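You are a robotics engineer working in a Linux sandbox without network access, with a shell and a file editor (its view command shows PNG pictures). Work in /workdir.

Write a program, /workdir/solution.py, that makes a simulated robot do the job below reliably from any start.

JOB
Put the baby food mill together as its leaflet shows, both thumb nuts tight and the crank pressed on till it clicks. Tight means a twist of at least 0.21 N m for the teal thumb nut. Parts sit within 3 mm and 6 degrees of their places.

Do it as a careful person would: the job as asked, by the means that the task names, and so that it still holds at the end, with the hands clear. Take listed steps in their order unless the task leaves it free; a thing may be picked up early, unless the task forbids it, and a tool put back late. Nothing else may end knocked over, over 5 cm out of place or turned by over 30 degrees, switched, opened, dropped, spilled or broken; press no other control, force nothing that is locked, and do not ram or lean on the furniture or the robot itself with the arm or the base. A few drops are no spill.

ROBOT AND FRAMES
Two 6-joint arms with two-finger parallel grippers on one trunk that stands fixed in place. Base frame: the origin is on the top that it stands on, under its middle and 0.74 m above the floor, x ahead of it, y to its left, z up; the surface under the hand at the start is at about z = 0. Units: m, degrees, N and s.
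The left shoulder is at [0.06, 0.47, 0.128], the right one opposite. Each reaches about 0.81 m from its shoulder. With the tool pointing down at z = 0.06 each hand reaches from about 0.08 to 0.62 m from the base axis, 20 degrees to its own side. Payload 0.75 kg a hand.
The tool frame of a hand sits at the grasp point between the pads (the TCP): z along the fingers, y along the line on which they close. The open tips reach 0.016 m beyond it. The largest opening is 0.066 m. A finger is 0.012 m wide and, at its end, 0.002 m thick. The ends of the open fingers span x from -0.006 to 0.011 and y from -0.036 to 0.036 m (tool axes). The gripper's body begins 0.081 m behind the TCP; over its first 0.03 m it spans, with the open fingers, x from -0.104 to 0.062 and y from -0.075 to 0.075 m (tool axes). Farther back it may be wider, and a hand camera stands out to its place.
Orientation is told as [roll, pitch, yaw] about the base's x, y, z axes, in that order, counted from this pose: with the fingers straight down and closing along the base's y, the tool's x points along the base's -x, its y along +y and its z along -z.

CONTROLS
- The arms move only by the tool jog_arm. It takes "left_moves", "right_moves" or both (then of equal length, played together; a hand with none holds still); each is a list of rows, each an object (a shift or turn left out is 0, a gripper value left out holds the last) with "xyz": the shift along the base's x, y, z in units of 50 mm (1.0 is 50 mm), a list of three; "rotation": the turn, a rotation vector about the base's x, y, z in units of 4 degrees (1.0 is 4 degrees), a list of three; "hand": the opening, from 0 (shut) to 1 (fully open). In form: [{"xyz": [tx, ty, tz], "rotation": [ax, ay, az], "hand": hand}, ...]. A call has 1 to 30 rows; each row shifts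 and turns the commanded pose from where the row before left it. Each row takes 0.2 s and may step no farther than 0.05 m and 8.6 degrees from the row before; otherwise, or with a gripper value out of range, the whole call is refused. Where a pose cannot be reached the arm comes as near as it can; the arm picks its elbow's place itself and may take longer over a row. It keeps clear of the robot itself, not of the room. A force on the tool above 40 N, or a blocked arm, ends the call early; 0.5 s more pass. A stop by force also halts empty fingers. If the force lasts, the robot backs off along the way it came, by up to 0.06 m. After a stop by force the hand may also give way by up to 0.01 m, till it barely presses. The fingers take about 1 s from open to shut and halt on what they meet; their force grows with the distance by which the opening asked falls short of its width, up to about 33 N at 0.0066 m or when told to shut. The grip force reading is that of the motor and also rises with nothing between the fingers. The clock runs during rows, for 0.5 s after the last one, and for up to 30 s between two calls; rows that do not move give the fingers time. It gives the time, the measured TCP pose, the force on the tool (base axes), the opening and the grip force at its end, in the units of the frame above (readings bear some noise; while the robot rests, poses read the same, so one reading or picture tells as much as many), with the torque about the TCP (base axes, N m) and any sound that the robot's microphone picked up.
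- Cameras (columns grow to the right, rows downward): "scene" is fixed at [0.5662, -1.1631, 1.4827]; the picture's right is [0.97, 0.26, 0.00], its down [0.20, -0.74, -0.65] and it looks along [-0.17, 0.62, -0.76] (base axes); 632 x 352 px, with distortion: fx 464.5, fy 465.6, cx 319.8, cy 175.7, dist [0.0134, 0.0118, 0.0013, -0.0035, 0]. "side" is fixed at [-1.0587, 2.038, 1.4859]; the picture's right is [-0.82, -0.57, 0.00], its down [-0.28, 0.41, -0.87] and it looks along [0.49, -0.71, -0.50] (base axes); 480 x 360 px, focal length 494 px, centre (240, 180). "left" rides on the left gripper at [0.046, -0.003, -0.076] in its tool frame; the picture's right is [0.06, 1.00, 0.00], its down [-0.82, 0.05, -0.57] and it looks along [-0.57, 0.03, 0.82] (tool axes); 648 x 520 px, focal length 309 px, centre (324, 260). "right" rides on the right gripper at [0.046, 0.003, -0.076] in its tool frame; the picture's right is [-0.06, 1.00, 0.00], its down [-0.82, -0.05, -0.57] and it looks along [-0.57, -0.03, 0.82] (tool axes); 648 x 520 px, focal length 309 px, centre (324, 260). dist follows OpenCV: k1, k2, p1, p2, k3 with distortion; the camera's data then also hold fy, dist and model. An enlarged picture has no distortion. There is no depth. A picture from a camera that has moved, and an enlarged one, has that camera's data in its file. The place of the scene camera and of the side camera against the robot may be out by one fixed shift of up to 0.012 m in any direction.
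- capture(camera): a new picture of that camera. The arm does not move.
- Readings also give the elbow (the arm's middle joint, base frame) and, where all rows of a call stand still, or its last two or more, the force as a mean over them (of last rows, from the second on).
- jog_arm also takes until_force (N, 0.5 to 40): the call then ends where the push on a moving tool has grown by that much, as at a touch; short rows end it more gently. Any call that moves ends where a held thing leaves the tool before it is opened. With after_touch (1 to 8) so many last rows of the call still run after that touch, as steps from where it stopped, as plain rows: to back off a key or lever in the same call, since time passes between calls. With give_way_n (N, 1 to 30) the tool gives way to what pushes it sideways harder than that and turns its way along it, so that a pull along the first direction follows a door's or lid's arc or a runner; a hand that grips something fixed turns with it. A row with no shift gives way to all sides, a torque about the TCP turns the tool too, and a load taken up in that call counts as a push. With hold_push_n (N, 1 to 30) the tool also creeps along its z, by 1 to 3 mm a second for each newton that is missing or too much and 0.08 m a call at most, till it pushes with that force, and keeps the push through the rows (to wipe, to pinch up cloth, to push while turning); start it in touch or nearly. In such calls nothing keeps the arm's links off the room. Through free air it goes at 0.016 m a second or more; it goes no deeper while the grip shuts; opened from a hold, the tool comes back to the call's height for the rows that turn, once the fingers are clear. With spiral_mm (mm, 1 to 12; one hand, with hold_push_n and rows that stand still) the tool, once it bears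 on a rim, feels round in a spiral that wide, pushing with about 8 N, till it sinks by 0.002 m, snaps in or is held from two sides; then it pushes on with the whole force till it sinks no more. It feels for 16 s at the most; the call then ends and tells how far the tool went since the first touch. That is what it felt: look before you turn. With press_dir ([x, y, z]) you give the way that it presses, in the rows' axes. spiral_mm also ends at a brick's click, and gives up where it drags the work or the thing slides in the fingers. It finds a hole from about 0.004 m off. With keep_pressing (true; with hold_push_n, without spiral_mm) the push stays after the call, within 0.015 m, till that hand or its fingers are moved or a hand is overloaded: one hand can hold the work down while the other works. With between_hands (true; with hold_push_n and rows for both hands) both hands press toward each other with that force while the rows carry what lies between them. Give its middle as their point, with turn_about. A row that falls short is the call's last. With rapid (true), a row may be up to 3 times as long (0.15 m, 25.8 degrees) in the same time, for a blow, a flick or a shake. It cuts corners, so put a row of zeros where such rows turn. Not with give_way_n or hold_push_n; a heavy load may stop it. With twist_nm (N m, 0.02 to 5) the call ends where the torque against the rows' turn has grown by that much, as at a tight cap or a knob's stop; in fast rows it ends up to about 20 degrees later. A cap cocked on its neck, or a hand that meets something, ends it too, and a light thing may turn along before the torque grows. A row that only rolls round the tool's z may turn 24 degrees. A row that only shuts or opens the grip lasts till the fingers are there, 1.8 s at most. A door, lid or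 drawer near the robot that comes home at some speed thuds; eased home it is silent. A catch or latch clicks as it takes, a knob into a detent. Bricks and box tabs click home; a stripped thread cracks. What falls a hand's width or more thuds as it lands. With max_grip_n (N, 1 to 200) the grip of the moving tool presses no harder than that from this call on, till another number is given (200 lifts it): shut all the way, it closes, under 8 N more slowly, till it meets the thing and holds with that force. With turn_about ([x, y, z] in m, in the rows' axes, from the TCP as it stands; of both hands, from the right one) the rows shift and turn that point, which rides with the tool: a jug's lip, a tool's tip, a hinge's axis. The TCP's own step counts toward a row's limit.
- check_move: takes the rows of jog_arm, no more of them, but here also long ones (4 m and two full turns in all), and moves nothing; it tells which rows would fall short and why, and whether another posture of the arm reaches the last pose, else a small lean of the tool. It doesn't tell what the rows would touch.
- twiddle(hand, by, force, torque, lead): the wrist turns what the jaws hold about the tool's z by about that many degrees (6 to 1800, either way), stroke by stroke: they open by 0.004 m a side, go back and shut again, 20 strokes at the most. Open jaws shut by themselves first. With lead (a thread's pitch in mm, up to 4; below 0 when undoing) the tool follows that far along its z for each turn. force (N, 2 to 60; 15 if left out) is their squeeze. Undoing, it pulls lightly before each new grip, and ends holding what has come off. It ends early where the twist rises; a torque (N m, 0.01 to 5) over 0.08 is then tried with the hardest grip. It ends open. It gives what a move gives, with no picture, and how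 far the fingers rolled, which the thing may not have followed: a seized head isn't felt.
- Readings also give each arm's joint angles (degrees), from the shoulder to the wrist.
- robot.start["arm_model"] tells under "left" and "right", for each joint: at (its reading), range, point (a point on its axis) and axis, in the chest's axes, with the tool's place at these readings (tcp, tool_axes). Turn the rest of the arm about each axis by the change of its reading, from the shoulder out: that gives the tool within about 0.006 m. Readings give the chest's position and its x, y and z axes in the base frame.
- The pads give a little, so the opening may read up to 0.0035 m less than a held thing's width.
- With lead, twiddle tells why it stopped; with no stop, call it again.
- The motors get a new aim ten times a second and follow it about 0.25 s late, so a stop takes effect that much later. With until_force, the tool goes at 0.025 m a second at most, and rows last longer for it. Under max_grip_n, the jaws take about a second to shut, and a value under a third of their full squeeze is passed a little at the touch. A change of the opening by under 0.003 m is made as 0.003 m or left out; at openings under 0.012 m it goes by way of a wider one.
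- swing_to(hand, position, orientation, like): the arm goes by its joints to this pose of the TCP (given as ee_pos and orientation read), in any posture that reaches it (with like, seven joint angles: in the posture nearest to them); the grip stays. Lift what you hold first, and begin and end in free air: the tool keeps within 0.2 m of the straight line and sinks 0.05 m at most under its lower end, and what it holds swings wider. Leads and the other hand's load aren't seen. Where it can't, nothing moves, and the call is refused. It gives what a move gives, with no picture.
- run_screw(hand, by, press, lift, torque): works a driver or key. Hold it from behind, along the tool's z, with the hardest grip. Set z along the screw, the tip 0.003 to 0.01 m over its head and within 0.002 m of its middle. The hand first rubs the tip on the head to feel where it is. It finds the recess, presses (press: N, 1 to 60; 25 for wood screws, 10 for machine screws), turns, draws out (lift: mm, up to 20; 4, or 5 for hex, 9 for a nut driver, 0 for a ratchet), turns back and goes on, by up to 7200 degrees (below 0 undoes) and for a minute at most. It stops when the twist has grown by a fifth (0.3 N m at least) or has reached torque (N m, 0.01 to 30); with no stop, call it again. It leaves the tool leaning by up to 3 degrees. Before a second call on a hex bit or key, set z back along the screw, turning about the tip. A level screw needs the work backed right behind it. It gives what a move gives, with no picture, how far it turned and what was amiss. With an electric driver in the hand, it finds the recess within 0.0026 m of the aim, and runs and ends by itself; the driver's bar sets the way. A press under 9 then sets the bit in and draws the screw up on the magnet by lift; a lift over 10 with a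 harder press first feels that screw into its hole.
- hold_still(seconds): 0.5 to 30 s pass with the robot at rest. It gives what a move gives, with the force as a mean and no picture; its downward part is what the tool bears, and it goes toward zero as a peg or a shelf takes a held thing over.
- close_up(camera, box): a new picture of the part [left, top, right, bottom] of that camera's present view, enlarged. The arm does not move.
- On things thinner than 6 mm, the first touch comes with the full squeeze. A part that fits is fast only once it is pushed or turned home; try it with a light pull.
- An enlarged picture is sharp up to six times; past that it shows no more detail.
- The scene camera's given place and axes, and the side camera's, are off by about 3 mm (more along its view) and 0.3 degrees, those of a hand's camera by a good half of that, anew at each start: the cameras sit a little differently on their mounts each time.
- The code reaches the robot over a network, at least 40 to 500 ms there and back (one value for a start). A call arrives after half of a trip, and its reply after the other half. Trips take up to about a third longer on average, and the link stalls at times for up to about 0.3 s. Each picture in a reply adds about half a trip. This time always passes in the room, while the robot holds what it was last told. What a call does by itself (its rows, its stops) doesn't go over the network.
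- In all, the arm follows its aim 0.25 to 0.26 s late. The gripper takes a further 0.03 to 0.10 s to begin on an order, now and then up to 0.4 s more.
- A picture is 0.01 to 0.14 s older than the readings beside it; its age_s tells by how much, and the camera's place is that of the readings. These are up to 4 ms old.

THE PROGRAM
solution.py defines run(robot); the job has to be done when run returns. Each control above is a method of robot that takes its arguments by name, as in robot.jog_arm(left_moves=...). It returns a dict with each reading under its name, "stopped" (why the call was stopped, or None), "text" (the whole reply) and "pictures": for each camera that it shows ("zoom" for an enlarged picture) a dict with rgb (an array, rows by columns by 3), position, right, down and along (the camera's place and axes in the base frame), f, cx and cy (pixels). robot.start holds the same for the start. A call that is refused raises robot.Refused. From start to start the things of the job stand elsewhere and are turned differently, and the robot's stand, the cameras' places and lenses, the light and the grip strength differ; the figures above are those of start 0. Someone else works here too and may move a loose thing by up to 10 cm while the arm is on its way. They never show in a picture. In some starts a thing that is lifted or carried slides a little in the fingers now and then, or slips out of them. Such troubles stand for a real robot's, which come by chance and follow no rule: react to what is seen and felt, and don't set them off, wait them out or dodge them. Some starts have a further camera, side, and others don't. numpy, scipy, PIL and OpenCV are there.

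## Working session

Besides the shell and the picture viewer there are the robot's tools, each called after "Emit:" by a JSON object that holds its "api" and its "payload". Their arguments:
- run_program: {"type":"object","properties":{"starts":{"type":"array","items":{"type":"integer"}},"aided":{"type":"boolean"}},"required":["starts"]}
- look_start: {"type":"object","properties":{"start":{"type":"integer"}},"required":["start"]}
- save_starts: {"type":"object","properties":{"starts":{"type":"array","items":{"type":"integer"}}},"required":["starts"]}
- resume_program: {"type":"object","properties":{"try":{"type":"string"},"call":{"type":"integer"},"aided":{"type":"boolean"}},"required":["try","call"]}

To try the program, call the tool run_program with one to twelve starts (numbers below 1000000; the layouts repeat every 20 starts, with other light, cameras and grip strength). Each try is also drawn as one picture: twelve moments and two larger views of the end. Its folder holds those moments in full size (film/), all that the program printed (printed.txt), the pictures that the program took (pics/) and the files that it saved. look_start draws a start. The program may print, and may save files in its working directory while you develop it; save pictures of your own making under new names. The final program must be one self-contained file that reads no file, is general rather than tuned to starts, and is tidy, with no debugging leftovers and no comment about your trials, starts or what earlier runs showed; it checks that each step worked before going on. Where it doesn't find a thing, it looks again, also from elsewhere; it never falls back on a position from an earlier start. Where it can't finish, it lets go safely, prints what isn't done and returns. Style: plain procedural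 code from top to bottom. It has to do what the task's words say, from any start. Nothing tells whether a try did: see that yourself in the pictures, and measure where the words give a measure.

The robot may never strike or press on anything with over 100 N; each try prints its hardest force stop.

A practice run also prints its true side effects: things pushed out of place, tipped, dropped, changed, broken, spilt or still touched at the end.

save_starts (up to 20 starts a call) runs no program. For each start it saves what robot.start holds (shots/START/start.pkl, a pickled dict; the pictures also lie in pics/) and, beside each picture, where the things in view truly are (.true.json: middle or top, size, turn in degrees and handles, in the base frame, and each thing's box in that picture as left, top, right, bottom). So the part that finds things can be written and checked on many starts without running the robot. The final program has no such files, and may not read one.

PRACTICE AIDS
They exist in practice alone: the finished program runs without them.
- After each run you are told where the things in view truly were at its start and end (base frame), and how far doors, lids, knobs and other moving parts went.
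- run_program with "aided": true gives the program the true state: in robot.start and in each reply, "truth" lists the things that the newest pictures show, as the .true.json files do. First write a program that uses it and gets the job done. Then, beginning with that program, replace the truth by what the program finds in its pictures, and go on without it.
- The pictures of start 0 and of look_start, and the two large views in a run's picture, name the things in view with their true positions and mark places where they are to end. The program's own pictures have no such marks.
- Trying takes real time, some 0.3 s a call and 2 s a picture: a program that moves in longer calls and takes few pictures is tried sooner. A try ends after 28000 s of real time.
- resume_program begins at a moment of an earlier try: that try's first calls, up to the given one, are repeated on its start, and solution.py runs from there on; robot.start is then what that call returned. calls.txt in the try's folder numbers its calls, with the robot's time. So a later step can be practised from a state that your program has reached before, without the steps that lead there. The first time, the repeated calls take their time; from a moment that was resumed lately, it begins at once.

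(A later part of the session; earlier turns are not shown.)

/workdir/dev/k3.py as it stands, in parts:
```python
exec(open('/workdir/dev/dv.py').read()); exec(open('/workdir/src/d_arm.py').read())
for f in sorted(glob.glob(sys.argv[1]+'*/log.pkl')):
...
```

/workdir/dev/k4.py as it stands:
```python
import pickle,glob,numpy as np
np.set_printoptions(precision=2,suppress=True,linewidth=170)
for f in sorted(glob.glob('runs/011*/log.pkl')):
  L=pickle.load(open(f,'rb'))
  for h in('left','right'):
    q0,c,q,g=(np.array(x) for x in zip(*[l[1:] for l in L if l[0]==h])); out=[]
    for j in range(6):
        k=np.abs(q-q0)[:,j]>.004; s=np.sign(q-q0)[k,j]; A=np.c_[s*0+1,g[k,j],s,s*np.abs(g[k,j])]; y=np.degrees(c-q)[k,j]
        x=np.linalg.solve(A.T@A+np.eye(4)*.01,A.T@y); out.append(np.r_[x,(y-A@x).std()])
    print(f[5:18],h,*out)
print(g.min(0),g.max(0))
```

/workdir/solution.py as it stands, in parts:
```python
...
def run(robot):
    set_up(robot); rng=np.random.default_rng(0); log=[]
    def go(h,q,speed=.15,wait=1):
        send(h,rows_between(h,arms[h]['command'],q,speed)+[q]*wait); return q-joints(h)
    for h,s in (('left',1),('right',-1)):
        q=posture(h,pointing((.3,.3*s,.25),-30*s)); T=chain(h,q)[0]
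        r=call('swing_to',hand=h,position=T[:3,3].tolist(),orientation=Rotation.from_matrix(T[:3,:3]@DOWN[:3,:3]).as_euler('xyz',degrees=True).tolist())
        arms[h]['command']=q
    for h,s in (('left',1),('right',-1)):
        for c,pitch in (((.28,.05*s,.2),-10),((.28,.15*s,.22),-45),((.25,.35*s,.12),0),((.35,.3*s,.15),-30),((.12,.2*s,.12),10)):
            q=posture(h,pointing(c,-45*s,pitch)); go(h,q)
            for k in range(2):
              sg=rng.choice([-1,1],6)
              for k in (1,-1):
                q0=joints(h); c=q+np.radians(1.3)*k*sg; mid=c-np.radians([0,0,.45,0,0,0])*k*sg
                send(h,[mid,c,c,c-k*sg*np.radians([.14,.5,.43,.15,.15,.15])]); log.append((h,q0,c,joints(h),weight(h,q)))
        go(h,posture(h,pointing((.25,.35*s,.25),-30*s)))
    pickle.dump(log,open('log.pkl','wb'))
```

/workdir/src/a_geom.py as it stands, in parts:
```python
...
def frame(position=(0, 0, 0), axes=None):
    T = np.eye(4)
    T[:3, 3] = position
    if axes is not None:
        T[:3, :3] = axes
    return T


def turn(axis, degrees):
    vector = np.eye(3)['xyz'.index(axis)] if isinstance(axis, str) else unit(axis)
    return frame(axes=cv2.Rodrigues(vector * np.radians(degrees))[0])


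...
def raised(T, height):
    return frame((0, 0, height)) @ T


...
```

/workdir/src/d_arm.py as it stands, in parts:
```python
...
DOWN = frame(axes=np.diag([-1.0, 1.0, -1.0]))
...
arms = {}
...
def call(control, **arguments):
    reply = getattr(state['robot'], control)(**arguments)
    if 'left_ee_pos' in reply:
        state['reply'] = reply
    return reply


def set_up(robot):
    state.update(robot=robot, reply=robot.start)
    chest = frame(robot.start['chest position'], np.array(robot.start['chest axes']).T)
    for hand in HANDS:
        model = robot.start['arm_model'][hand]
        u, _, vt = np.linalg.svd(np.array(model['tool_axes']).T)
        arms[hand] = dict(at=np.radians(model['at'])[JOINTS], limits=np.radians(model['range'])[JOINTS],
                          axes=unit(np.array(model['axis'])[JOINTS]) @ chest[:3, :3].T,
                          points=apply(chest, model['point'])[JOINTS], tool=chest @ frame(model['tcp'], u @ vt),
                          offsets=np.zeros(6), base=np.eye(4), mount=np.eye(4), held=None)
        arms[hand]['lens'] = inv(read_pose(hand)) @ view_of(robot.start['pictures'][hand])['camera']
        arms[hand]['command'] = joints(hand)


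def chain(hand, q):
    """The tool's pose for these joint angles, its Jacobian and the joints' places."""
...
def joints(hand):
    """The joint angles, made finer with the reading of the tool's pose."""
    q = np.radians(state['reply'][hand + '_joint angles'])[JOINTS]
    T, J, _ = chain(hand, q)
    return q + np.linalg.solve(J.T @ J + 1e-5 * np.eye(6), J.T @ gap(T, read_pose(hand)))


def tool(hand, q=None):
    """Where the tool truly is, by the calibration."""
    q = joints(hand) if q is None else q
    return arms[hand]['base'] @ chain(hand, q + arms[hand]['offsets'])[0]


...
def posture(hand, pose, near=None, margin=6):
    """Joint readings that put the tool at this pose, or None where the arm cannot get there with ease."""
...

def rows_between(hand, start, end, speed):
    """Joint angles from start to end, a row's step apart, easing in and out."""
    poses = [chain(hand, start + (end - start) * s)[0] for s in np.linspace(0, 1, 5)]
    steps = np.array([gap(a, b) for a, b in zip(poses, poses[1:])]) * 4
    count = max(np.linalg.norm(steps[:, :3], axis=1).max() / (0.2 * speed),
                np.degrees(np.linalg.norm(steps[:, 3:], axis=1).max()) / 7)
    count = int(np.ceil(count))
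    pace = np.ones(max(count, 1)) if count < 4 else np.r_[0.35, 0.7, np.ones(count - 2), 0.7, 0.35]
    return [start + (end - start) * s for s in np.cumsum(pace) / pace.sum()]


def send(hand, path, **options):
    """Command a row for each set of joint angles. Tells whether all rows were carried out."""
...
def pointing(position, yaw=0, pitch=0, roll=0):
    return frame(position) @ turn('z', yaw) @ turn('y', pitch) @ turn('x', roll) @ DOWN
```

Emit:
{"api": "run_program", "payload": {"starts": [0,24,51]}}

```text
start 0: the program crashed; ended at 84 s after 41 calls; force stops 0; side effects: none; picture: runs/011_start0/film.png
truly, at the start (base frame, m): food mill stand middle [0.295, 0.07, 0.077], turned -90.0 degrees; green catch cup middle [0.27, 0.27, 0.028], turned -90.0 degrees; orange mill hopper middle [0.385, 0.325, 0.033], turned -90.0 degrees; sieve disc middle [0.342, -0.337, 0.009], turned 27.0 degrees; yellow mill paddle middle [0.407, -0.293, 0.042], turned -91.0 degrees; green spacer sleeve middle [0.343, -0.248, 0.016], turned 99.0 degrees; cream mill bridge middle [0.26, -0.185, 0.01], turned -90.0 degrees; teal thumb nut middle [0.33, -0.185, 0.012], turned -90.0 degrees; teal thumb nut middle [0.08, -0.212, 0.008], turned -130.0 degrees; red mill crank middle [0.228, 0.437, 0.017], turned 125.0 degrees; paddle tray middle [0.335, -0.185, 0.01], turned -90.0 degrees; hopper tray middle [0.335, 0.325, 0.01], turned -90.0 degrees; food mill leaflet middle [0.599, 0.223, 0.133], turned -88.0 degrees
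truly, at the end (base frame, m): food mill stand middle [0.295, 0.07, 0.077], turned -90.0 degrees; green catch cup middle [0.27, 0.27, 0.028], turned -90.0 degrees; orange mill hopper middle [0.385, 0.325, 0.033], turned -90.0 degrees; sieve disc middle [0.342, -0.337, 0.009], turned 27.0 degrees; yellow mill paddle middle [0.407, -0.293, 0.042], turned -91.0 degrees; green spacer sleeve middle [0.343, -0.248, 0.016], turned 99.0 degrees; cream mill bridge middle [0.26, -0.185, 0.01], turned -90.0 degrees; teal thumb nut middle [0.33, -0.185, 0.012], turned -90.0 degrees; teal thumb nut middle [0.08, -0.212, 0.008], turned -130.0 degrees; red mill crank middle [0.228, 0.437, 0.017], turned 125.0 degrees; paddle tray middle [0.335, -0.185, 0.01], turned -90.0 degrees; hopper tray middle [0.335, 0.325, 0.01], turned -90.0 degrees; food mill leaflet middle [0.599, 0.223, 0.133], turned -88.0 degrees
Traceback (most recent call last):
  File "solution.py", line 23, in run
    send(h,[mid,c,c,c-k*sg*np.radians([.14,.5,.43,.15,.15,.15])]); log.append((h,q0,c,joints(h),weight(h,q)))
    ~~~~^^^^^^^^^^^^^^^^^^^^^^^^^^^^^^^^^^^^^^^^^^^^^^^^^^^^^^^^^
  File "<string>", line 121, in send
  File "<string>", line 18, in call
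Refused: row 1 steps farther than a row can; nothing moved

start 24: the program crashed; ended at 79 s after 41 calls; force stops 0; side effects: none; picture: runs/011_start24/film.png
truly, at the start (base frame, m): food mill stand middle [0.295, 0.07, 0.077], turned -90.0 degrees; green catch cup middle [0.277, 0.479, 0.024], turned -114.0 degrees; orange mill hopper middle [0.385, 0.325, 0.033], turned -90.0 degrees; sieve disc middle [0.405, -0.13, 0.013], turned -90.0 degrees; yellow mill paddle middle [0.462, -0.349, 0.038], turned -69.0 degrees; green spacer sleeve middle [0.372, -0.243, 0.016], turned -74.0 degrees; cream mill bridge middle [0.26, -0.185, 0.01], turned -90.0 degrees; teal thumb nut middle [0.33, -0.185, 0.012], turned -90.0 degrees; teal thumb nut middle [0.301, -0.33, 0.008], turned 118.0 degrees; red mill crank middle [0.23, 0.371, 0.014], turned -72.0 degrees; paddle tray middle [0.335, -0.185, 0.01], turned -90.0 degrees; food mill leaflet middle [0.608, 0.194, 0.133], turned -91.0 degrees; hopper tray middle [0.335, 0.325, 0.01], turned -90.0 degrees
truly, at the end (base frame, m): food mill stand middle [0.295, 0.07, 0.077], turned -90.0 degrees; green catch cup middle [0.277, 0.479, 0.024], turned -114.0 degrees; orange mill hopper middle [0.385, 0.325, 0.033], turned -90.0 degrees; sieve disc middle [0.405, -0.13, 0.013], turned -90.0 degrees; yellow mill paddle middle [0.462, -0.349, 0.038], turned -69.0 degrees; green spacer sleeve middle [0.372, -0.243, 0.016], turned -74.0 degrees; cream mill bridge middle [0.26, -0.185, 0.01], turned -90.0 degrees; teal thumb nut middle [0.33, -0.185, 0.012], turned -90.0 degrees; teal thumb nut middle [0.301, -0.33, 0.008], turned 118.0 degrees; red mill crank middle [0.23, 0.371, 0.014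], turned -72.0 degrees; paddle tray middle [0.335, -0.185, 0.01], turned -90.0 degrees; hopper tray middle [0.335, 0.325, 0.01], turned -90.0 degrees; food mill leaflet middle [0.608, 0.194, 0.133], turned -91.0 degrees
Traceback (most recent call last):
  File "solution.py", line 23, in run
    send(h,[mid,c,c,c-k*sg*np.radians([.14,.5,.43,.15,.15,.15])]); log.append((h,q0,c,joints(h),weight(h,q)))
    ~~~~^^^^^^^^^^^^^^^^^^^^^^^^^^^^^^^^^^^^^^^^^^^^^^^^^^^^^^^^^
  File "<string>", line 121, in send
  File "<string>", line 18, in call
Refused: row 1 steps farther than a row can; nothing moved

start 51: the program crashed; ended at 84 s after 41 calls; force stops 0; side effects: none; picture: runs/011_start51/film.png
truly, at the start (base frame, m): food mill stand middle [0.295, 0.02, 0.077], turned -90.0 degrees; green catch cup middle [0.27, 0.22, 0.028], turned -90.0 degrees; orange mill hopper middle [0.385, 0.275, 0.033], turned -90.0 degrees; sieve disc middle [0.405, -0.18, 0.013], turned -90.0 degrees; yellow mill paddle middle [0.343, -0.385, 0.038], turned 16.0 degrees; green spacer sleeve middle [0.445, -0.262, 0.016], turned -113.0 degrees; cream mill bridge middle [0.26, -0.235, 0.01], turned -90.0 degrees; teal thumb nut middle [0.33, -0.235, 0.012], turned -90.0 degrees; teal thumb nut middle [0.097, -0.241, 0.008], turned -92.0 degrees; red mill crank middle [0.272, 0.434, 0.01], turned 20.0 degrees; paddle tray middle [0.335, -0.235, 0.01], turned -90.0 degrees; hopper tray middle [0.335, 0.275, 0.01], turned -90.0 degrees; food mill leaflet middle [0.592, 0.145, 0.133], turned -87.0 degrees
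truly, at the end (base frame, m): food mill stand middle [0.295, 0.02, 0.077], turned -90.0 degrees; green catch cup middle [0.27, 0.22, 0.028], turned -90.0 degrees; orange mill hopper middle [0.385, 0.275, 0.033], turned -90.0 degrees; sieve disc middle [0.405, -0.18, 0.013], turned -90.0 degrees; yellow mill paddle middle [0.343, -0.385, 0.038], turned 16.0 degrees; green spacer sleeve middle [0.445, -0.262, 0.016], turned -113.0 degrees; cream mill bridge middle [0.26, -0.235, 0.01], turned -90.0 degrees; teal thumb nut middle [0.33, -0.235, 0.012], turned -90.0 degrees; teal thumb nut middle [0.097, -0.241, 0.008], turned -92.0 degrees; red mill crank middle [0.272, 0.434, 0.01], turned 20.0 degrees; paddle tray middle [0.335, -0.235, 0.01], turned -90.0 degrees; hopper tray middle [0.335, 0.275, 0.01], turned -90.0 degrees; food mill leaflet middle [0.592, 0.145, 0.133], turned -87.0 degrees
Traceback (most recent call last):
  File "solution.py", line 23, in run
    send(h,[mid,c,c,c-k*sg*np.radians([.14,.5,.43,.15,.15,.15])]); log.append((h,q0,c,joints(h),weight(h,q)))
    ~~~~^^^^^^^^^^^^^^^^^^^^^^^^^^^^^^^^^^^^^^^^^^^^^^^^^^^^^^^^^
  File "<string>", line 121, in send
  File "<string>", line 18, in call
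Refused: row 1 steps farther than a row can; nothing moved
```

```bash
cd /workdir; python dev/k4.py
```

```text
Traceback (most recent call last):
  File "/workdir/dev/k4.py", line 11, in <module>
    print(g.min(0),g.max(0))
          ^
NameError: name 'g' is not defined
```

```bash
cd /workdir; sed -i 's/c=q+np.radians(1.3)\*k\*sg/c=q+np.radians(1.1)*k*sg/; s/send(h,\[mid,c,c,/send(h,[(mid+arms[h]["command"])\/2,mid,c,c,/' solution.py; sed -i 's/011/012/' dev/k4.py
```

```text
(no output)
```

Emit:
{"api": "run_program", "payload": {"starts": [0,51]}}

```text
start 0: the program ran to its end; ended at 120 s after 54 calls; force stops 0; side effects: none; picture: runs/012_start0/film.png
truly, at the start (base frame, m): food mill stand middle [0.295, 0.07, 0.077], turned -90.0 degrees; green catch cup middle [0.27, 0.27, 0.028], turned -90.0 degrees; orange mill hopper middle [0.385, 0.325, 0.033], turned -90.0 degrees; sieve disc middle [0.342, -0.337, 0.009], turned 27.0 degrees; yellow mill paddle middle [0.407, -0.293, 0.042], turned -91.0 degrees; green spacer sleeve middle [0.343, -0.248, 0.016], turned 99.0 degrees; cream mill bridge middle [0.26, -0.185, 0.01], turned -90.0 degrees; teal thumb nut middle [0.33, -0.185, 0.012], turned -90.0 degrees; teal thumb nut middle [0.08, -0.212, 0.008], turned -130.0 degrees; red mill crank middle [0.228, 0.437, 0.017], turned 125.0 degrees; paddle tray middle [0.335, -0.185, 0.01], turned -90.0 degrees; hopper tray middle [0.335, 0.325, 0.01], turned -90.0 degrees; food mill leaflet middle [0.599, 0.223, 0.133], turned -88.0 degrees
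truly, at the end (base frame, m): food mill stand middle [0.295, 0.07, 0.077], turned -90.0 degrees; green catch cup middle [0.27, 0.27, 0.028], turned -90.0 degrees; orange mill hopper middle [0.385, 0.325, 0.033], turned -90.0 degrees; sieve disc middle [0.342, -0.337, 0.009], turned 27.0 degrees; yellow mill paddle middle [0.407, -0.293, 0.042], turned -91.0 degrees; green spacer sleeve middle [0.343, -0.248, 0.016], turned 99.0 degrees; cream mill bridge middle [0.26, -0.185, 0.01], turned -90.0 degrees; teal thumb nut middle [0.33, -0.185, 0.012], turned -90.0 degrees; teal thumb nut middle [0.08, -0.212, 0.008], turned -130.0 degrees; red mill crank middle [0.228, 0.437, 0.017], turned 125.0 degrees; hopper tray middle [0.335, 0.325, 0.01], turned -90.0 degrees; paddle tray middle [0.335, -0.185, 0.01], turned -90.0 degrees; food mill leaflet middle [0.599, 0.223, 0.133], turned -88.0 degrees

start 51: the program ran to its end; ended at 121 s after 54 calls; force stops 0; side effects: none; picture: runs/012_start51/film.png
truly, at the start (base frame, m): food mill stand middle [0.295, 0.02, 0.077], turned -90.0 degrees; green catch cup middle [0.27, 0.22, 0.028], turned -90.0 degrees; orange mill hopper middle [0.385, 0.275, 0.033], turned -90.0 degrees; sieve disc middle [0.405, -0.18, 0.013], turned -90.0 degrees; yellow mill paddle middle [0.343, -0.385, 0.038], turned 16.0 degrees; green spacer sleeve middle [0.445, -0.262, 0.016], turned -113.0 degrees; cream mill bridge middle [0.26, -0.235, 0.01], turned -90.0 degrees; teal thumb nut middle [0.33, -0.235, 0.012], turned -90.0 degrees; teal thumb nut middle [0.097, -0.241, 0.008], turned -92.0 degrees; red mill crank middle [0.272, 0.434, 0.01], turned 20.0 degrees; paddle tray middle [0.335, -0.235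, 0.01], turned -90.0 degrees; hopper tray middle [0.335, 0.275, 0.01], turned -90.0 degrees; food mill leaflet middle [0.592, 0.145, 0.133], turned -87.0 degrees
truly, at the end (base frame, m): food mill stand middle [0.295, 0.02, 0.077], turned -90.0 degrees; green catch cup middle [0.27, 0.22, 0.028], turned -90.0 degrees; orange mill hopper middle [0.385, 0.275, 0.033], turned -90.0 degrees; sieve disc middle [0.405, -0.18, 0.013], turned -90.0 degrees; yellow mill paddle middle [0.343, -0.385, 0.038], turned 16.0 degrees; green spacer sleeve middle [0.445, -0.262, 0.016], turned -113.0 degrees; cream mill bridge middle [0.26, -0.235, 0.01], turned -90.0 degrees; teal thumb nut middle [0.33, -0.235, 0.012], turned -90.0 degrees; teal thumb nut middle [0.097, -0.241, 0.008], turned -92.0 degrees; red mill crank middle [0.272, 0.434, 0.01], turned 20.0 degrees; hopper tray middle [0.335, 0.275, 0.01], turned -90.0 degrees; paddle tray middle [0.335, -0.235, 0.01], turned -90.0 degrees; food mill leaflet middle [0.592, 0.145, 0.133], turned -87.0 degrees
```

```bash
cd /workdir; python dev/k4.py
```

```text
012_start0/lo left [0.09 0.   0.13 0.   0.15] [-0.17  0.14  0.1   0.09  0.11] [-0.1   0.08  0.8  -0.13  0.26] [-0.01  1.55  0.04  1.97  0.22] [ 0.01  0.28  0.17 -0.35  0.19] [ 0.01 -0.    0.11  0.    0.36]
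012_start0/lo right [-0.05  0.    0.14  0.    0.17] [-0.2   0.11  0.1   0.11  0.1 ] [ 0.25  0.21  0.66 -0.06  0.16] [0.08 1.61 0.17 0.05 0.15] [-0.    0.42  0.1   0.2   0.18] [-0.13 -0.    0.08  0.    0.22]
012_start51/l left [0.02 0.   0.11 0.   0.14] [-0.13  0.14  0.08  0.11  0.1 ] [ 0.23  0.17  1.13 -0.22  0.15] [ 0.04  0.54  0.1  -0.26  0.18] [ 0.01  0.21  0.25 -0.54  0.19] [-0.04  0.    0.06 -0.01  0.24]
012_start51/l right [0.06 0.   0.12 0.   0.14] [0.19 0.21 0.03 0.11 0.19] [ 0.54  0.26 -0.08  0.11  0.23] [-0.08  2.07  0.12  1.1   0.16] [-0.1   0.21  0.15 -0.14  0.18] [ 0.07 -0.01 -0.02 -0.    0.3 ]
[ 0.   -6.42 -4.02 -0.13 -0.41 -0.  ] [ 0.   -2.41 -3.29  0.11  0.1   0.  ]
```

```bash
cd /workdir; cat > solution.py <<'E'
import pickle
for f in ('a_geom','c_vision','d_arm'): exec(open(f'/workdir/src/{f}.py').read())
np.set_printoptions(precision=2,suppress=True,linewidth=170,floatmode='fixed',sign=' ')
def run(robot):
    set_up(robot); out=open('o.txt','w'); h='left'
    q=posture(h,pointing((.28,.1,.21),-30,-10)); T=chain(h,q)[0]
    r=call('swing_to',hand=h,position=T[:3,3].tolist(),orientation=Rotation.from_matrix(T[:3,:3]@DOWN[:3,:3]).as_euler('xyz',degrees=True).tolist())
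    arms[h]['command']=q
    def t(tag,rows):
        send(h,[q+np.radians(r) for r in rows]); print(tag,np.array(rows[-1],float),np.degrees(joints(h)-q),file=out)
    e=np.eye(6)
    for k in range(1,13): t('roll',[e[5]*.15*k])
    for n in (1,1,2,4):
        for s in(1,-1): 
            c=np.degrees(arms[h]['command']-q); t(f'waist{n}',[c+(e[0]*s*.8-c)*(k+1)/n for k in range(n)])
    for w in (.5,.3,.1,-.1,-.3,-.1,.1,.3):
        t('wig',[e[0]*w+e[2]*.45,e[0]*w])
    for w in (.5,.3,.1,-.1,-.3,-.1,.1,.3):
        t('wigroll',[e[0]*w+e[5]*3,e[0]*w])
    for w in (.5,.3,.1,-.1,-.3,-.1,.1,.3):
        t('wigr',[e[5]*w+e[2]*.45,e[5]*w])
    out.close()
E
```

```text
(no output)
```

Emit:
{"api": "run_program", "payload": {"starts": [0]}}

```text
start 0: the program ran to its end; ended at 59 s after 45 calls; force stops 0; side effects: none; picture: runs/013_start0/film.png
truly, at the start (base frame, m): food mill stand middle [0.295, 0.07, 0.077], turned -90.0 degrees; green catch cup middle [0.27, 0.27, 0.028], turned -90.0 degrees; orange mill hopper middle [0.385, 0.325, 0.033], turned -90.0 degrees; sieve disc middle [0.342, -0.337, 0.009], turned 27.0 degrees; yellow mill paddle middle [0.407, -0.293, 0.042], turned -91.0 degrees; green spacer sleeve middle [0.343, -0.248, 0.016], turned 99.0 degrees; cream mill bridge middle [0.26, -0.185, 0.01], turned -90.0 degrees; teal thumb nut middle [0.33, -0.185, 0.012], turned -90.0 degrees; teal thumb nut middle [0.08, -0.212, 0.008], turned -130.0 degrees; red mill crank middle [0.228, 0.437, 0.017], turned 125.0 degrees; paddle tray middle [0.335, -0.185, 0.01], turned -90.0 degrees; hopper tray middle [0.335, 0.325, 0.01], turned -90.0 degrees; food mill leaflet middle [0.599, 0.223, 0.133], turned -88.0 degrees
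truly, at the end (base frame, m): food mill stand middle [0.295, 0.07, 0.077], turned -90.0 degrees; green catch cup middle [0.27, 0.27, 0.028], turned -90.0 degrees; orange mill hopper middle [0.385, 0.325, 0.033], turned -90.0 degrees; sieve disc middle [0.342, -0.337, 0.009], turned 27.0 degrees; yellow mill paddle middle [0.407, -0.293, 0.042], turned -91.0 degrees; green spacer sleeve middle [0.343, -0.248, 0.016], turned 99.0 degrees; cream mill bridge middle [0.26, -0.185, 0.01], turned -90.0 degrees; teal thumb nut middle [0.33, -0.185, 0.012], turned -90.0 degrees; teal thumb nut middle [0.08, -0.212, 0.008], turned -130.0 degrees; red mill crank middle [0.228, 0.437, 0.017], turned 125.0 degrees; paddle tray middle [0.335, -0.185, 0.01], turned -90.0 degrees; hopper tray middle [0.335, 0.325, 0.01], turned -90.0 degrees; food mill leaflet middle [0.599, 0.223, 0.133], turned -88.0 degrees
```

```bash
cd /workdir; cat runs/013_start0/o.txt
```

```text
roll [ 0.00  0.00  0.00  0.00  0.00  0.15] [-0.12  1.55  0.22 -0.02  0.13  0.13]
roll [ 0.00  0.00  0.00  0.00  0.00  0.30] [-0.09  1.32  0.35 -0.04  0.00  0.16]
roll [ 0.00  0.00  0.00  0.00  0.00  0.45] [-0.09  1.30  0.37 -0.04 -0.00  0.16]
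roll [ 0.00  0.00  0.00  0.00  0.00  0.60] [-0.08  1.21  0.49 -0.14 -0.07  0.58]
roll [ 0.00  0.00  0.00  0.00  0.00  0.75] [-0.07  1.20  0.47 -0.15 -0.04  0.59]
roll [ 0.00  0.00  0.00  0.00  0.00  0.90] [-0.05  1.20  0.45 -0.16 -0.01  0.71]
roll [ 0.00  0.00  0.00  0.00  0.00  1.05] [-0.07  1.19  0.42  0.02  0.16  0.85]
roll [ 0.00  0.00  0.00  0.00  0.00  1.20] [-0.06  1.18  0.39  0.02  0.19  0.86]
roll [ 0.00  0.00  0.00  0.00  0.00  1.35] [-0.10  1.14  0.41  0.11  0.16  0.80]
roll [ 0.00  0.00  0.00  0.00  0.00  1.50] [-0.10  1.12  0.40 -0.04  0.29  1.32]
roll [ 0.00  0.00  0.00  0.00  0.00  1.65] [ 0.03  1.09  0.42 -0.05  0.31  1.45]
roll [ 0.00  0.00  0.00  0.00  0.00  1.80] [ 0.02  1.10  0.35 -0.01 -0.13  2.03]
waist1 [ 0.80  0.00  0.00  0.00  0.00  0.00] [ 0.80  1.07  0.40 -0.02 -0.04  0.53]
waist1 [-0.80  0.00  0.00  0.00  0.00  0.00] [-0.56  1.04  0.55 -0.05 -0.27  0.28]
waist1 [ 0.80  0.00  0.00  0.00  0.00  0.00] [ 0.93  1.02  0.56 -0.05 -0.26  0.27]
waist1 [-0.80  0.00  0.00  0.00  0.00  0.00] [-0.58  1.05  0.51 -0.13 -0.19  0.28]
waist2 [ 0.80  0.00  0.00  0.00  0.00  0.00] [ 0.71  1.05  0.57 -0.12 -0.26  0.18]
waist2 [-0.80  0.00  0.00  0.00  0.00  0.00] [-0.69  1.04  0.56  0.05 -0.22 -0.05]
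waist4 [ 0.80  0.00  0.00  0.00  0.00  0.00] [ 0.65  0.92  0.66 -0.07 -0.13  0.20]
waist4 [-0.80  0.00  0.00  0.00  0.00  0.00] [-0.59  0.99  0.63 -0.14 -0.12  0.08]
wig [ 0.50  0.00  0.00  0.00  0.00  0.00] [ 0.51  0.95  0.61 -0.15 -0.05  0.17]
wig [ 0.30  0.00  0.00  0.00  0.00  0.00] [ 0.34  0.90  0.70 -0.03 -0.18 -0.11]
wig [ 0.10  0.00  0.00  0.00  0.00  0.00] [ 0.17  0.88  0.83 -0.09 -0.12  0.13]
wig [-0.10 -0.00 -0.00 -0.00 -0.00 -0.00] [ 0.17  0.85  0.93 -0.12 -0.41  0.15]
wig [-0.30 -0.00 -0.00 -0.00 -0.00 -0.00] [-0.06  0.91  0.76 -0.10  0.16  0.39]
wig [-0.10 -0.00 -0.00 -0.00 -0.00 -0.00] [-0.07  0.82  0.84 -0.11 -0.07  0.30]
wig [ 0.10  0.00  0.00  0.00  0.00  0.00] [ 0.09  0.84  0.85 -0.06 -0.24  0.15]
wig [ 0.30  0.00  0.00  0.00  0.00  0.00] [ 0.29  0.86  0.86 -0.11 -0.12  0.25]
wigroll [ 0.50  0.00  0.00  0.00  0.00  0.00] [ 0.32  0.89  0.74 -0.05  0.05  0.26]
wigroll [ 0.30  0.00  0.00  0.00  0.00  0.00] [ 0.32  0.88  0.66  0.07  0.07  0.63]
wigroll [ 0.10  0.00  0.00  0.00  0.00  0.00] [ 0.28  0.79  0.72 -0.05  0.17  0.22]
wigroll [-0.10 -0.00 -0.00 -0.00 -0.00 -0.00] [ 0.03  0.78  0.70  0.05  0.01  0.34]
wigroll [-0.30 -0.00 -0.00 -0.00 -0.00 -0.00] [-0.27  0.84  0.61  0.10  0.02 -0.07]
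wigroll [-0.10 -0.00 -0.00 -0.00 -0.00 -0.00] [-0.26  0.79  0.64 -0.00 -0.02  0.36]
wigroll [ 0.10  0.00  0.00  0.00  0.00  0.00] [-0.08  0.74  0.68  0.00 -0.24  0.14]
wigroll [ 0.30  0.00  0.00  0.00  0.00  0.00] [ 0.24  0.77  0.64 -0.08 -0.06  0.57]
wigr [ 0.00  0.00  0.00  0.00  0.00  0.50] [ 0.15  0.76  0.69 -0.14 -0.18  0.60]
wigr [ 0.00  0.00  0.00  0.00  0.00  0.30] [ 0.05  0.76  0.68  0.07 -0.07  0.45]
wigr [ 0.00  0.00  0.00  0.00  0.00  0.10] [ 0.10  0.71  1.04 -0.13 -0.13  0.47]
wigr [-0.00 -0.00 -0.00 -0.00 -0.00 -0.10] [ 0.10  0.70  1.03 -0.19 -0.08  0.28]
wigr [-0.00 -0.00 -0.00 -0.00 -0.00 -0.30] [ 0.08  0.66  1.15 -0.14 -0.32  0.07]
wigr [-0.00 -0.00 -0.00 -0.00 -0.00 -0.10] [ 0.09  0.71  1.05  0.06 -0.14  0.03]
wigr [ 0.00  0.00  0.00  0.00  0.00  0.10] [ 0.12  0.72  1.08 -0.09 -0.22  0.09]
wigr [ 0.00  0.00  0.00  0.00  0.00  0.30] [ 0.08  0.73  1.02 -0.09 -0.04  0.54]
```

```bash
cd /workdir; python - <<'E'
s=open('src/d_arm.py').read()
i=s.index('def rows_between')
s=s[:i]+'''def lag(hand, q, direction):
    """How far the command has to lead each joint: by its sag and, in the direction of travel, by its friction."""
    T, J, points = chain(hand, q)
    middles = np.array([points[1] + points[2], points[2] + points[4], points[4] + T[:3, 3]]) / 2
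    load = np.array([sum(J[3:, j] @ np.cross(middle - points[j], UP * weight)
                         for last, middle, weight in zip((1, 2, 4), middles, (7.8, 7.5, 7.5)) if j <= last) for j in range(6)])
    friction = np.array([0.12, 0.06, 0.05, 0.13, 0.13, 0.08]) + 0.1 * np.abs(load)
    return np.radians(np.array([0, 0.14, 0.13, 0.5, 0.3, 0]) * load + direction * friction) + arms[hand]['trim']


def send(hand, path, **options):
    """Command these joint angles one after the other, as rows of the tool. Tells whether all were carried out."""
    arm, rows, ends = arms[hand], [], [arms[hand]['command']]
    for q in path:
        start = ends[-1]
        step = gap(chain(hand, start)[0], chain(hand, q)[0])
        count = int(max(np.linalg.norm(step[:3]) / 0.047, np.degrees(np.linalg.norm(step[3:])) / 8.2)) + 1
        for k in range(1, count + 1):
            ends.append(start + (q - start) * k / count)
            step = gap(chain(hand, ends[-2])[0], chain(hand, ends[-1])[0])
            rows.append({'xyz': (step[:3] / 0.05).tolist(), 'rotation': (np.degrees(step[3:]) / 4).tolist()})
    for first in range(0, len(rows), 30):
        reply = call('jog_arm', **{hand + '_moves': rows[first:first + 30]}, **options)
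        arm['command'] = ends[min(first + 30, len(rows))]
        if reply['stopped'] or 'out of reach' in reply['text']:
            arm['command'] = joints(hand)
            return False
    return True


def spaced(hand, start, end, speed):
    """Joint angles from start to end, a row's step apart, easing in and out."""
    poses = [chain(hand, start + (end - start) * s)[0] for s in np.linspace(0, 1, 5)]
    steps = np.array([gap(a, b) for a, b in zip(poses, poses[1:])]) * 4
    count = int(np.ceil(max(np.linalg.norm(steps[:, :3], axis=1).max() / (0.2 * speed),
                            np.degrees(np.linalg.norm(steps[:, 3:], axis=1).max()) / 7)))
    pace = np.ones(max(count, 1)) if count < 4 else np.r_[0.35, 0.7, np.ones(count - 2), 0.7, 0.35]
    return [start + (end - start) * s for s in np.cumsum(pace) / pace.sum()]


def drive(hand, path, learn=0.5):
    """Follow the joint angles, taking up the joints' play on the way and letting it go at the end."""
    steps = np.diff([joints(hand)] + path, axis=0)
    aims = [q + lag(hand, q, np.clip(step / np.radians(0.12), -1, 1)) for q, step in zip(path, steps)]
    done = send(hand, aims + [aims[-1], path[-1] + lag(hand, path[-1], 0)])
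    if done:
        arms[hand]['trim'] = np.clip(arms[hand]['trim'] + learn * (path[-1] - joints(hand)), -0.012, 0.012)
    return done


def pointing(position, yaw=0, pitch=0, roll=0):
    return frame(position) @ turn('z', yaw) @ turn('y', pitch) @ turn('x', roll) @ DOWN
'''
s=s.replace("offsets=np.zeros(6), base","offsets=np.zeros(6), trim=np.zeros(6), base")
open('src/d_arm.py','w').write(s)
E
cat > solution.py <<'E'
import pickle
for f in ('a_geom','c_vision','d_arm'): exec(open(f'/workdir/src/{f}.py').read())
np.set_printoptions(precision=2,suppress=True,linewidth=170,floatmode='fixed',sign=' ')
def run(robot):
    set_up(robot); out=open('o.txt','w'); h='left'
    q=posture(h,pointing((.28,.1,.25),-30,-10)); T=chain(h,q)[0]
    r=call('swing_to',hand=h,position=T[:3,3].tolist(),orientation=Rotation.from_matrix(T[:3,:3]@DOWN[:3,:3]).as_euler('xyz',degrees=True).tolist())
    arms[h]['command']=q
    for learn in (.25,.5):
      for P in (pointing((.29,.06,.24),-40,-10),pointing((.25,.35,.15),-30,0)):
        E=[]; Q=[]
        for z in [0]*6+list(range(3,37,3)):
            G=raised(P,-z*MM); q=posture(h,G,joints(h)); drive(h,spaced(h,joints(h),q,.15),learn); E.append(gap(G,tool(h))[:3]*1000); Q.append(np.degrees(joints(h)-q))
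        print(learn,'\n',np.array(E).T,'\n',np.std(Q[3:],0),np.degrees(arms[h]['trim']),file=out)
    out.close()
E
```

```text
(no output)
```

Emit:
{"api": "run_program", "payload": {"starts": [0]}}

```text
start 0: the program ran to its end; ended at 120 s after 73 calls; force stops 0; side effects: none; picture: runs/014_start0/film.png
truly, at the start (base frame, m): food mill stand middle [0.295, 0.07, 0.077], turned -90.0 degrees; green catch cup middle [0.27, 0.27, 0.028], turned -90.0 degrees; orange mill hopper middle [0.385, 0.325, 0.033], turned -90.0 degrees; sieve disc middle [0.342, -0.337, 0.009], turned 27.0 degrees; yellow mill paddle middle [0.407, -0.293, 0.042], turned -91.0 degrees; green spacer sleeve middle [0.343, -0.248, 0.016], turned 99.0 degrees; cream mill bridge middle [0.26, -0.185, 0.01], turned -90.0 degrees; teal thumb nut middle [0.33, -0.185, 0.012], turned -90.0 degrees; teal thumb nut middle [0.08, -0.212, 0.008], turned -130.0 degrees; red mill crank middle [0.228, 0.437, 0.017], turned 125.0 degrees; paddle tray middle [0.335, -0.185, 0.01], turned -90.0 degrees; hopper tray middle [0.335, 0.325, 0.01], turned -90.0 degrees; food mill leaflet middle [0.599, 0.223, 0.133], turned -88.0 degrees
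truly, at the end (base frame, m): food mill stand middle [0.295, 0.07, 0.077], turned -90.0 degrees; green catch cup middle [0.27, 0.27, 0.028], turned -90.0 degrees; orange mill hopper middle [0.385, 0.325, 0.033], turned -90.0 degrees; sieve disc middle [0.342, -0.337, 0.009], turned 27.0 degrees; yellow mill paddle middle [0.407, -0.293, 0.042], turned -91.0 degrees; green spacer sleeve middle [0.343, -0.248, 0.016], turned 99.0 degrees; cream mill bridge middle [0.26, -0.185, 0.01], turned -90.0 degrees; teal thumb nut middle [0.33, -0.185, 0.012], turned -90.0 degrees; teal thumb nut middle [0.08, -0.212, 0.008], turned -130.0 degrees; red mill crank middle [0.228, 0.437, 0.017], turned 125.0 degrees; hopper tray middle [0.335, 0.325, 0.01], turned -90.0 degrees; paddle tray middle [0.335, -0.185, 0.01], turned -90.0 degrees; food mill leaflet middle [0.599, 0.223, 0.133], turned -88.0 degrees
```

```bash
cd /workdir; cat runs/014_start0/o.txt
```

```text
0.25 
 [[ 0.10  0.60  1.40  0.20  1.20 -0.40 -0.30 -0.70 -0.40 -0.40 -0.70 -1.00 -0.90 -0.50 -0.50 -0.50 -0.50 -0.30]
 [ 2.70  2.20 -0.10  0.40 -0.70 -0.30 -0.20 -1.10 -1.90 -1.70 -1.30 -0.60 -0.80 -0.70 -0.80  0.70  0.70  0.70]
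 [-0.40 -0.90 -0.30 -0.60 -0.10 -1.50  0.00  1.60 -0.00  0.20 -1.70 -1.20  0.00  1.70  1.50 -0.90 -0.90 -0.70]] 
 [ 0.07  0.13  0.30  0.05  0.20  0.07] [-0.12 -0.08 -0.07 -0.03  0.08 -0.00]
0.25 
 [[ 0.60  0.40 -0.60  0.20  0.10  0.10 -0.30  0.30  0.40  0.40 -0.30  0.20  0.10  0.10 -0.30 -0.40 -1.30  0.00]
 [ 0.60  0.70  0.40  1.20  0.90  0.30  0.00 -0.60 -0.80 -0.50 -0.30 -0.10  0.10  0.10  0.20  0.60  0.30 -0.40]
 [ 0.60 -0.20 -0.20 -0.20 -0.10  0.10  0.80  0.80 -0.40 -0.30  0.40  0.30  0.70  0.40 -1.00 -0.30 -0.60 -0.40]] 
 [ 0.12  0.11  0.12  0.07  0.14  0.14] [-0.03  0.01 -0.13  0.03  0.07 -0.25]
0.5 
 [[ 0.40  1.00 -0.70 -1.20 -0.40  0.70  0.70  0.30  0.40  0.10 -0.40 -0.00  0.30  0.60 -0.00 -0.40 -0.10  0.40]
 [ 1.10 -0.50 -0.50 -0.60  1.30 -0.30 -0.50 -0.70 -1.10 -0.50  0.50  0.50 -0.20  0.30 -0.30  0.10  0.50  0.30]
 [-0.10 -0.70 -1.70 -1.70 -1.80  1.60  2.10  1.40 -0.70 -3.20  0.30  0.30  1.00  1.50 -1.70 -0.20  1.30  1.40]] 
 [ 0.05  0.10  0.29  0.08  0.21  0.15] [ 0.06 -0.19  0.09 -0.02 -0.04  0.09]
0.5 
 [[-0.20 -0.30  0.10  0.00 -0.00  0.10  0.70 -0.00 -0.10 -0.70 -1.10  0.10  1.00  0.80 -1.10 -0.30  0.40  0.50]
 [-1.00  0.30  0.10  0.20  0.30  0.20 -0.50  0.20 -0.30  0.60  0.70 -0.10 -0.40 -0.20  0.20 -0.30  0.20 -0.20]
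 [ 0.30  0.50  0.40  0.30  0.20  0.10 -0.20 -0.40  0.30 -0.70 -0.50 -0.30  0.40  1.10 -1.90 -0.30  0.90  0.60]] 
 [ 0.10  0.09  0.17  0.09  0.14  0.12] [ 0.00  0.01  0.01  0.04  0.09  0.11]
```

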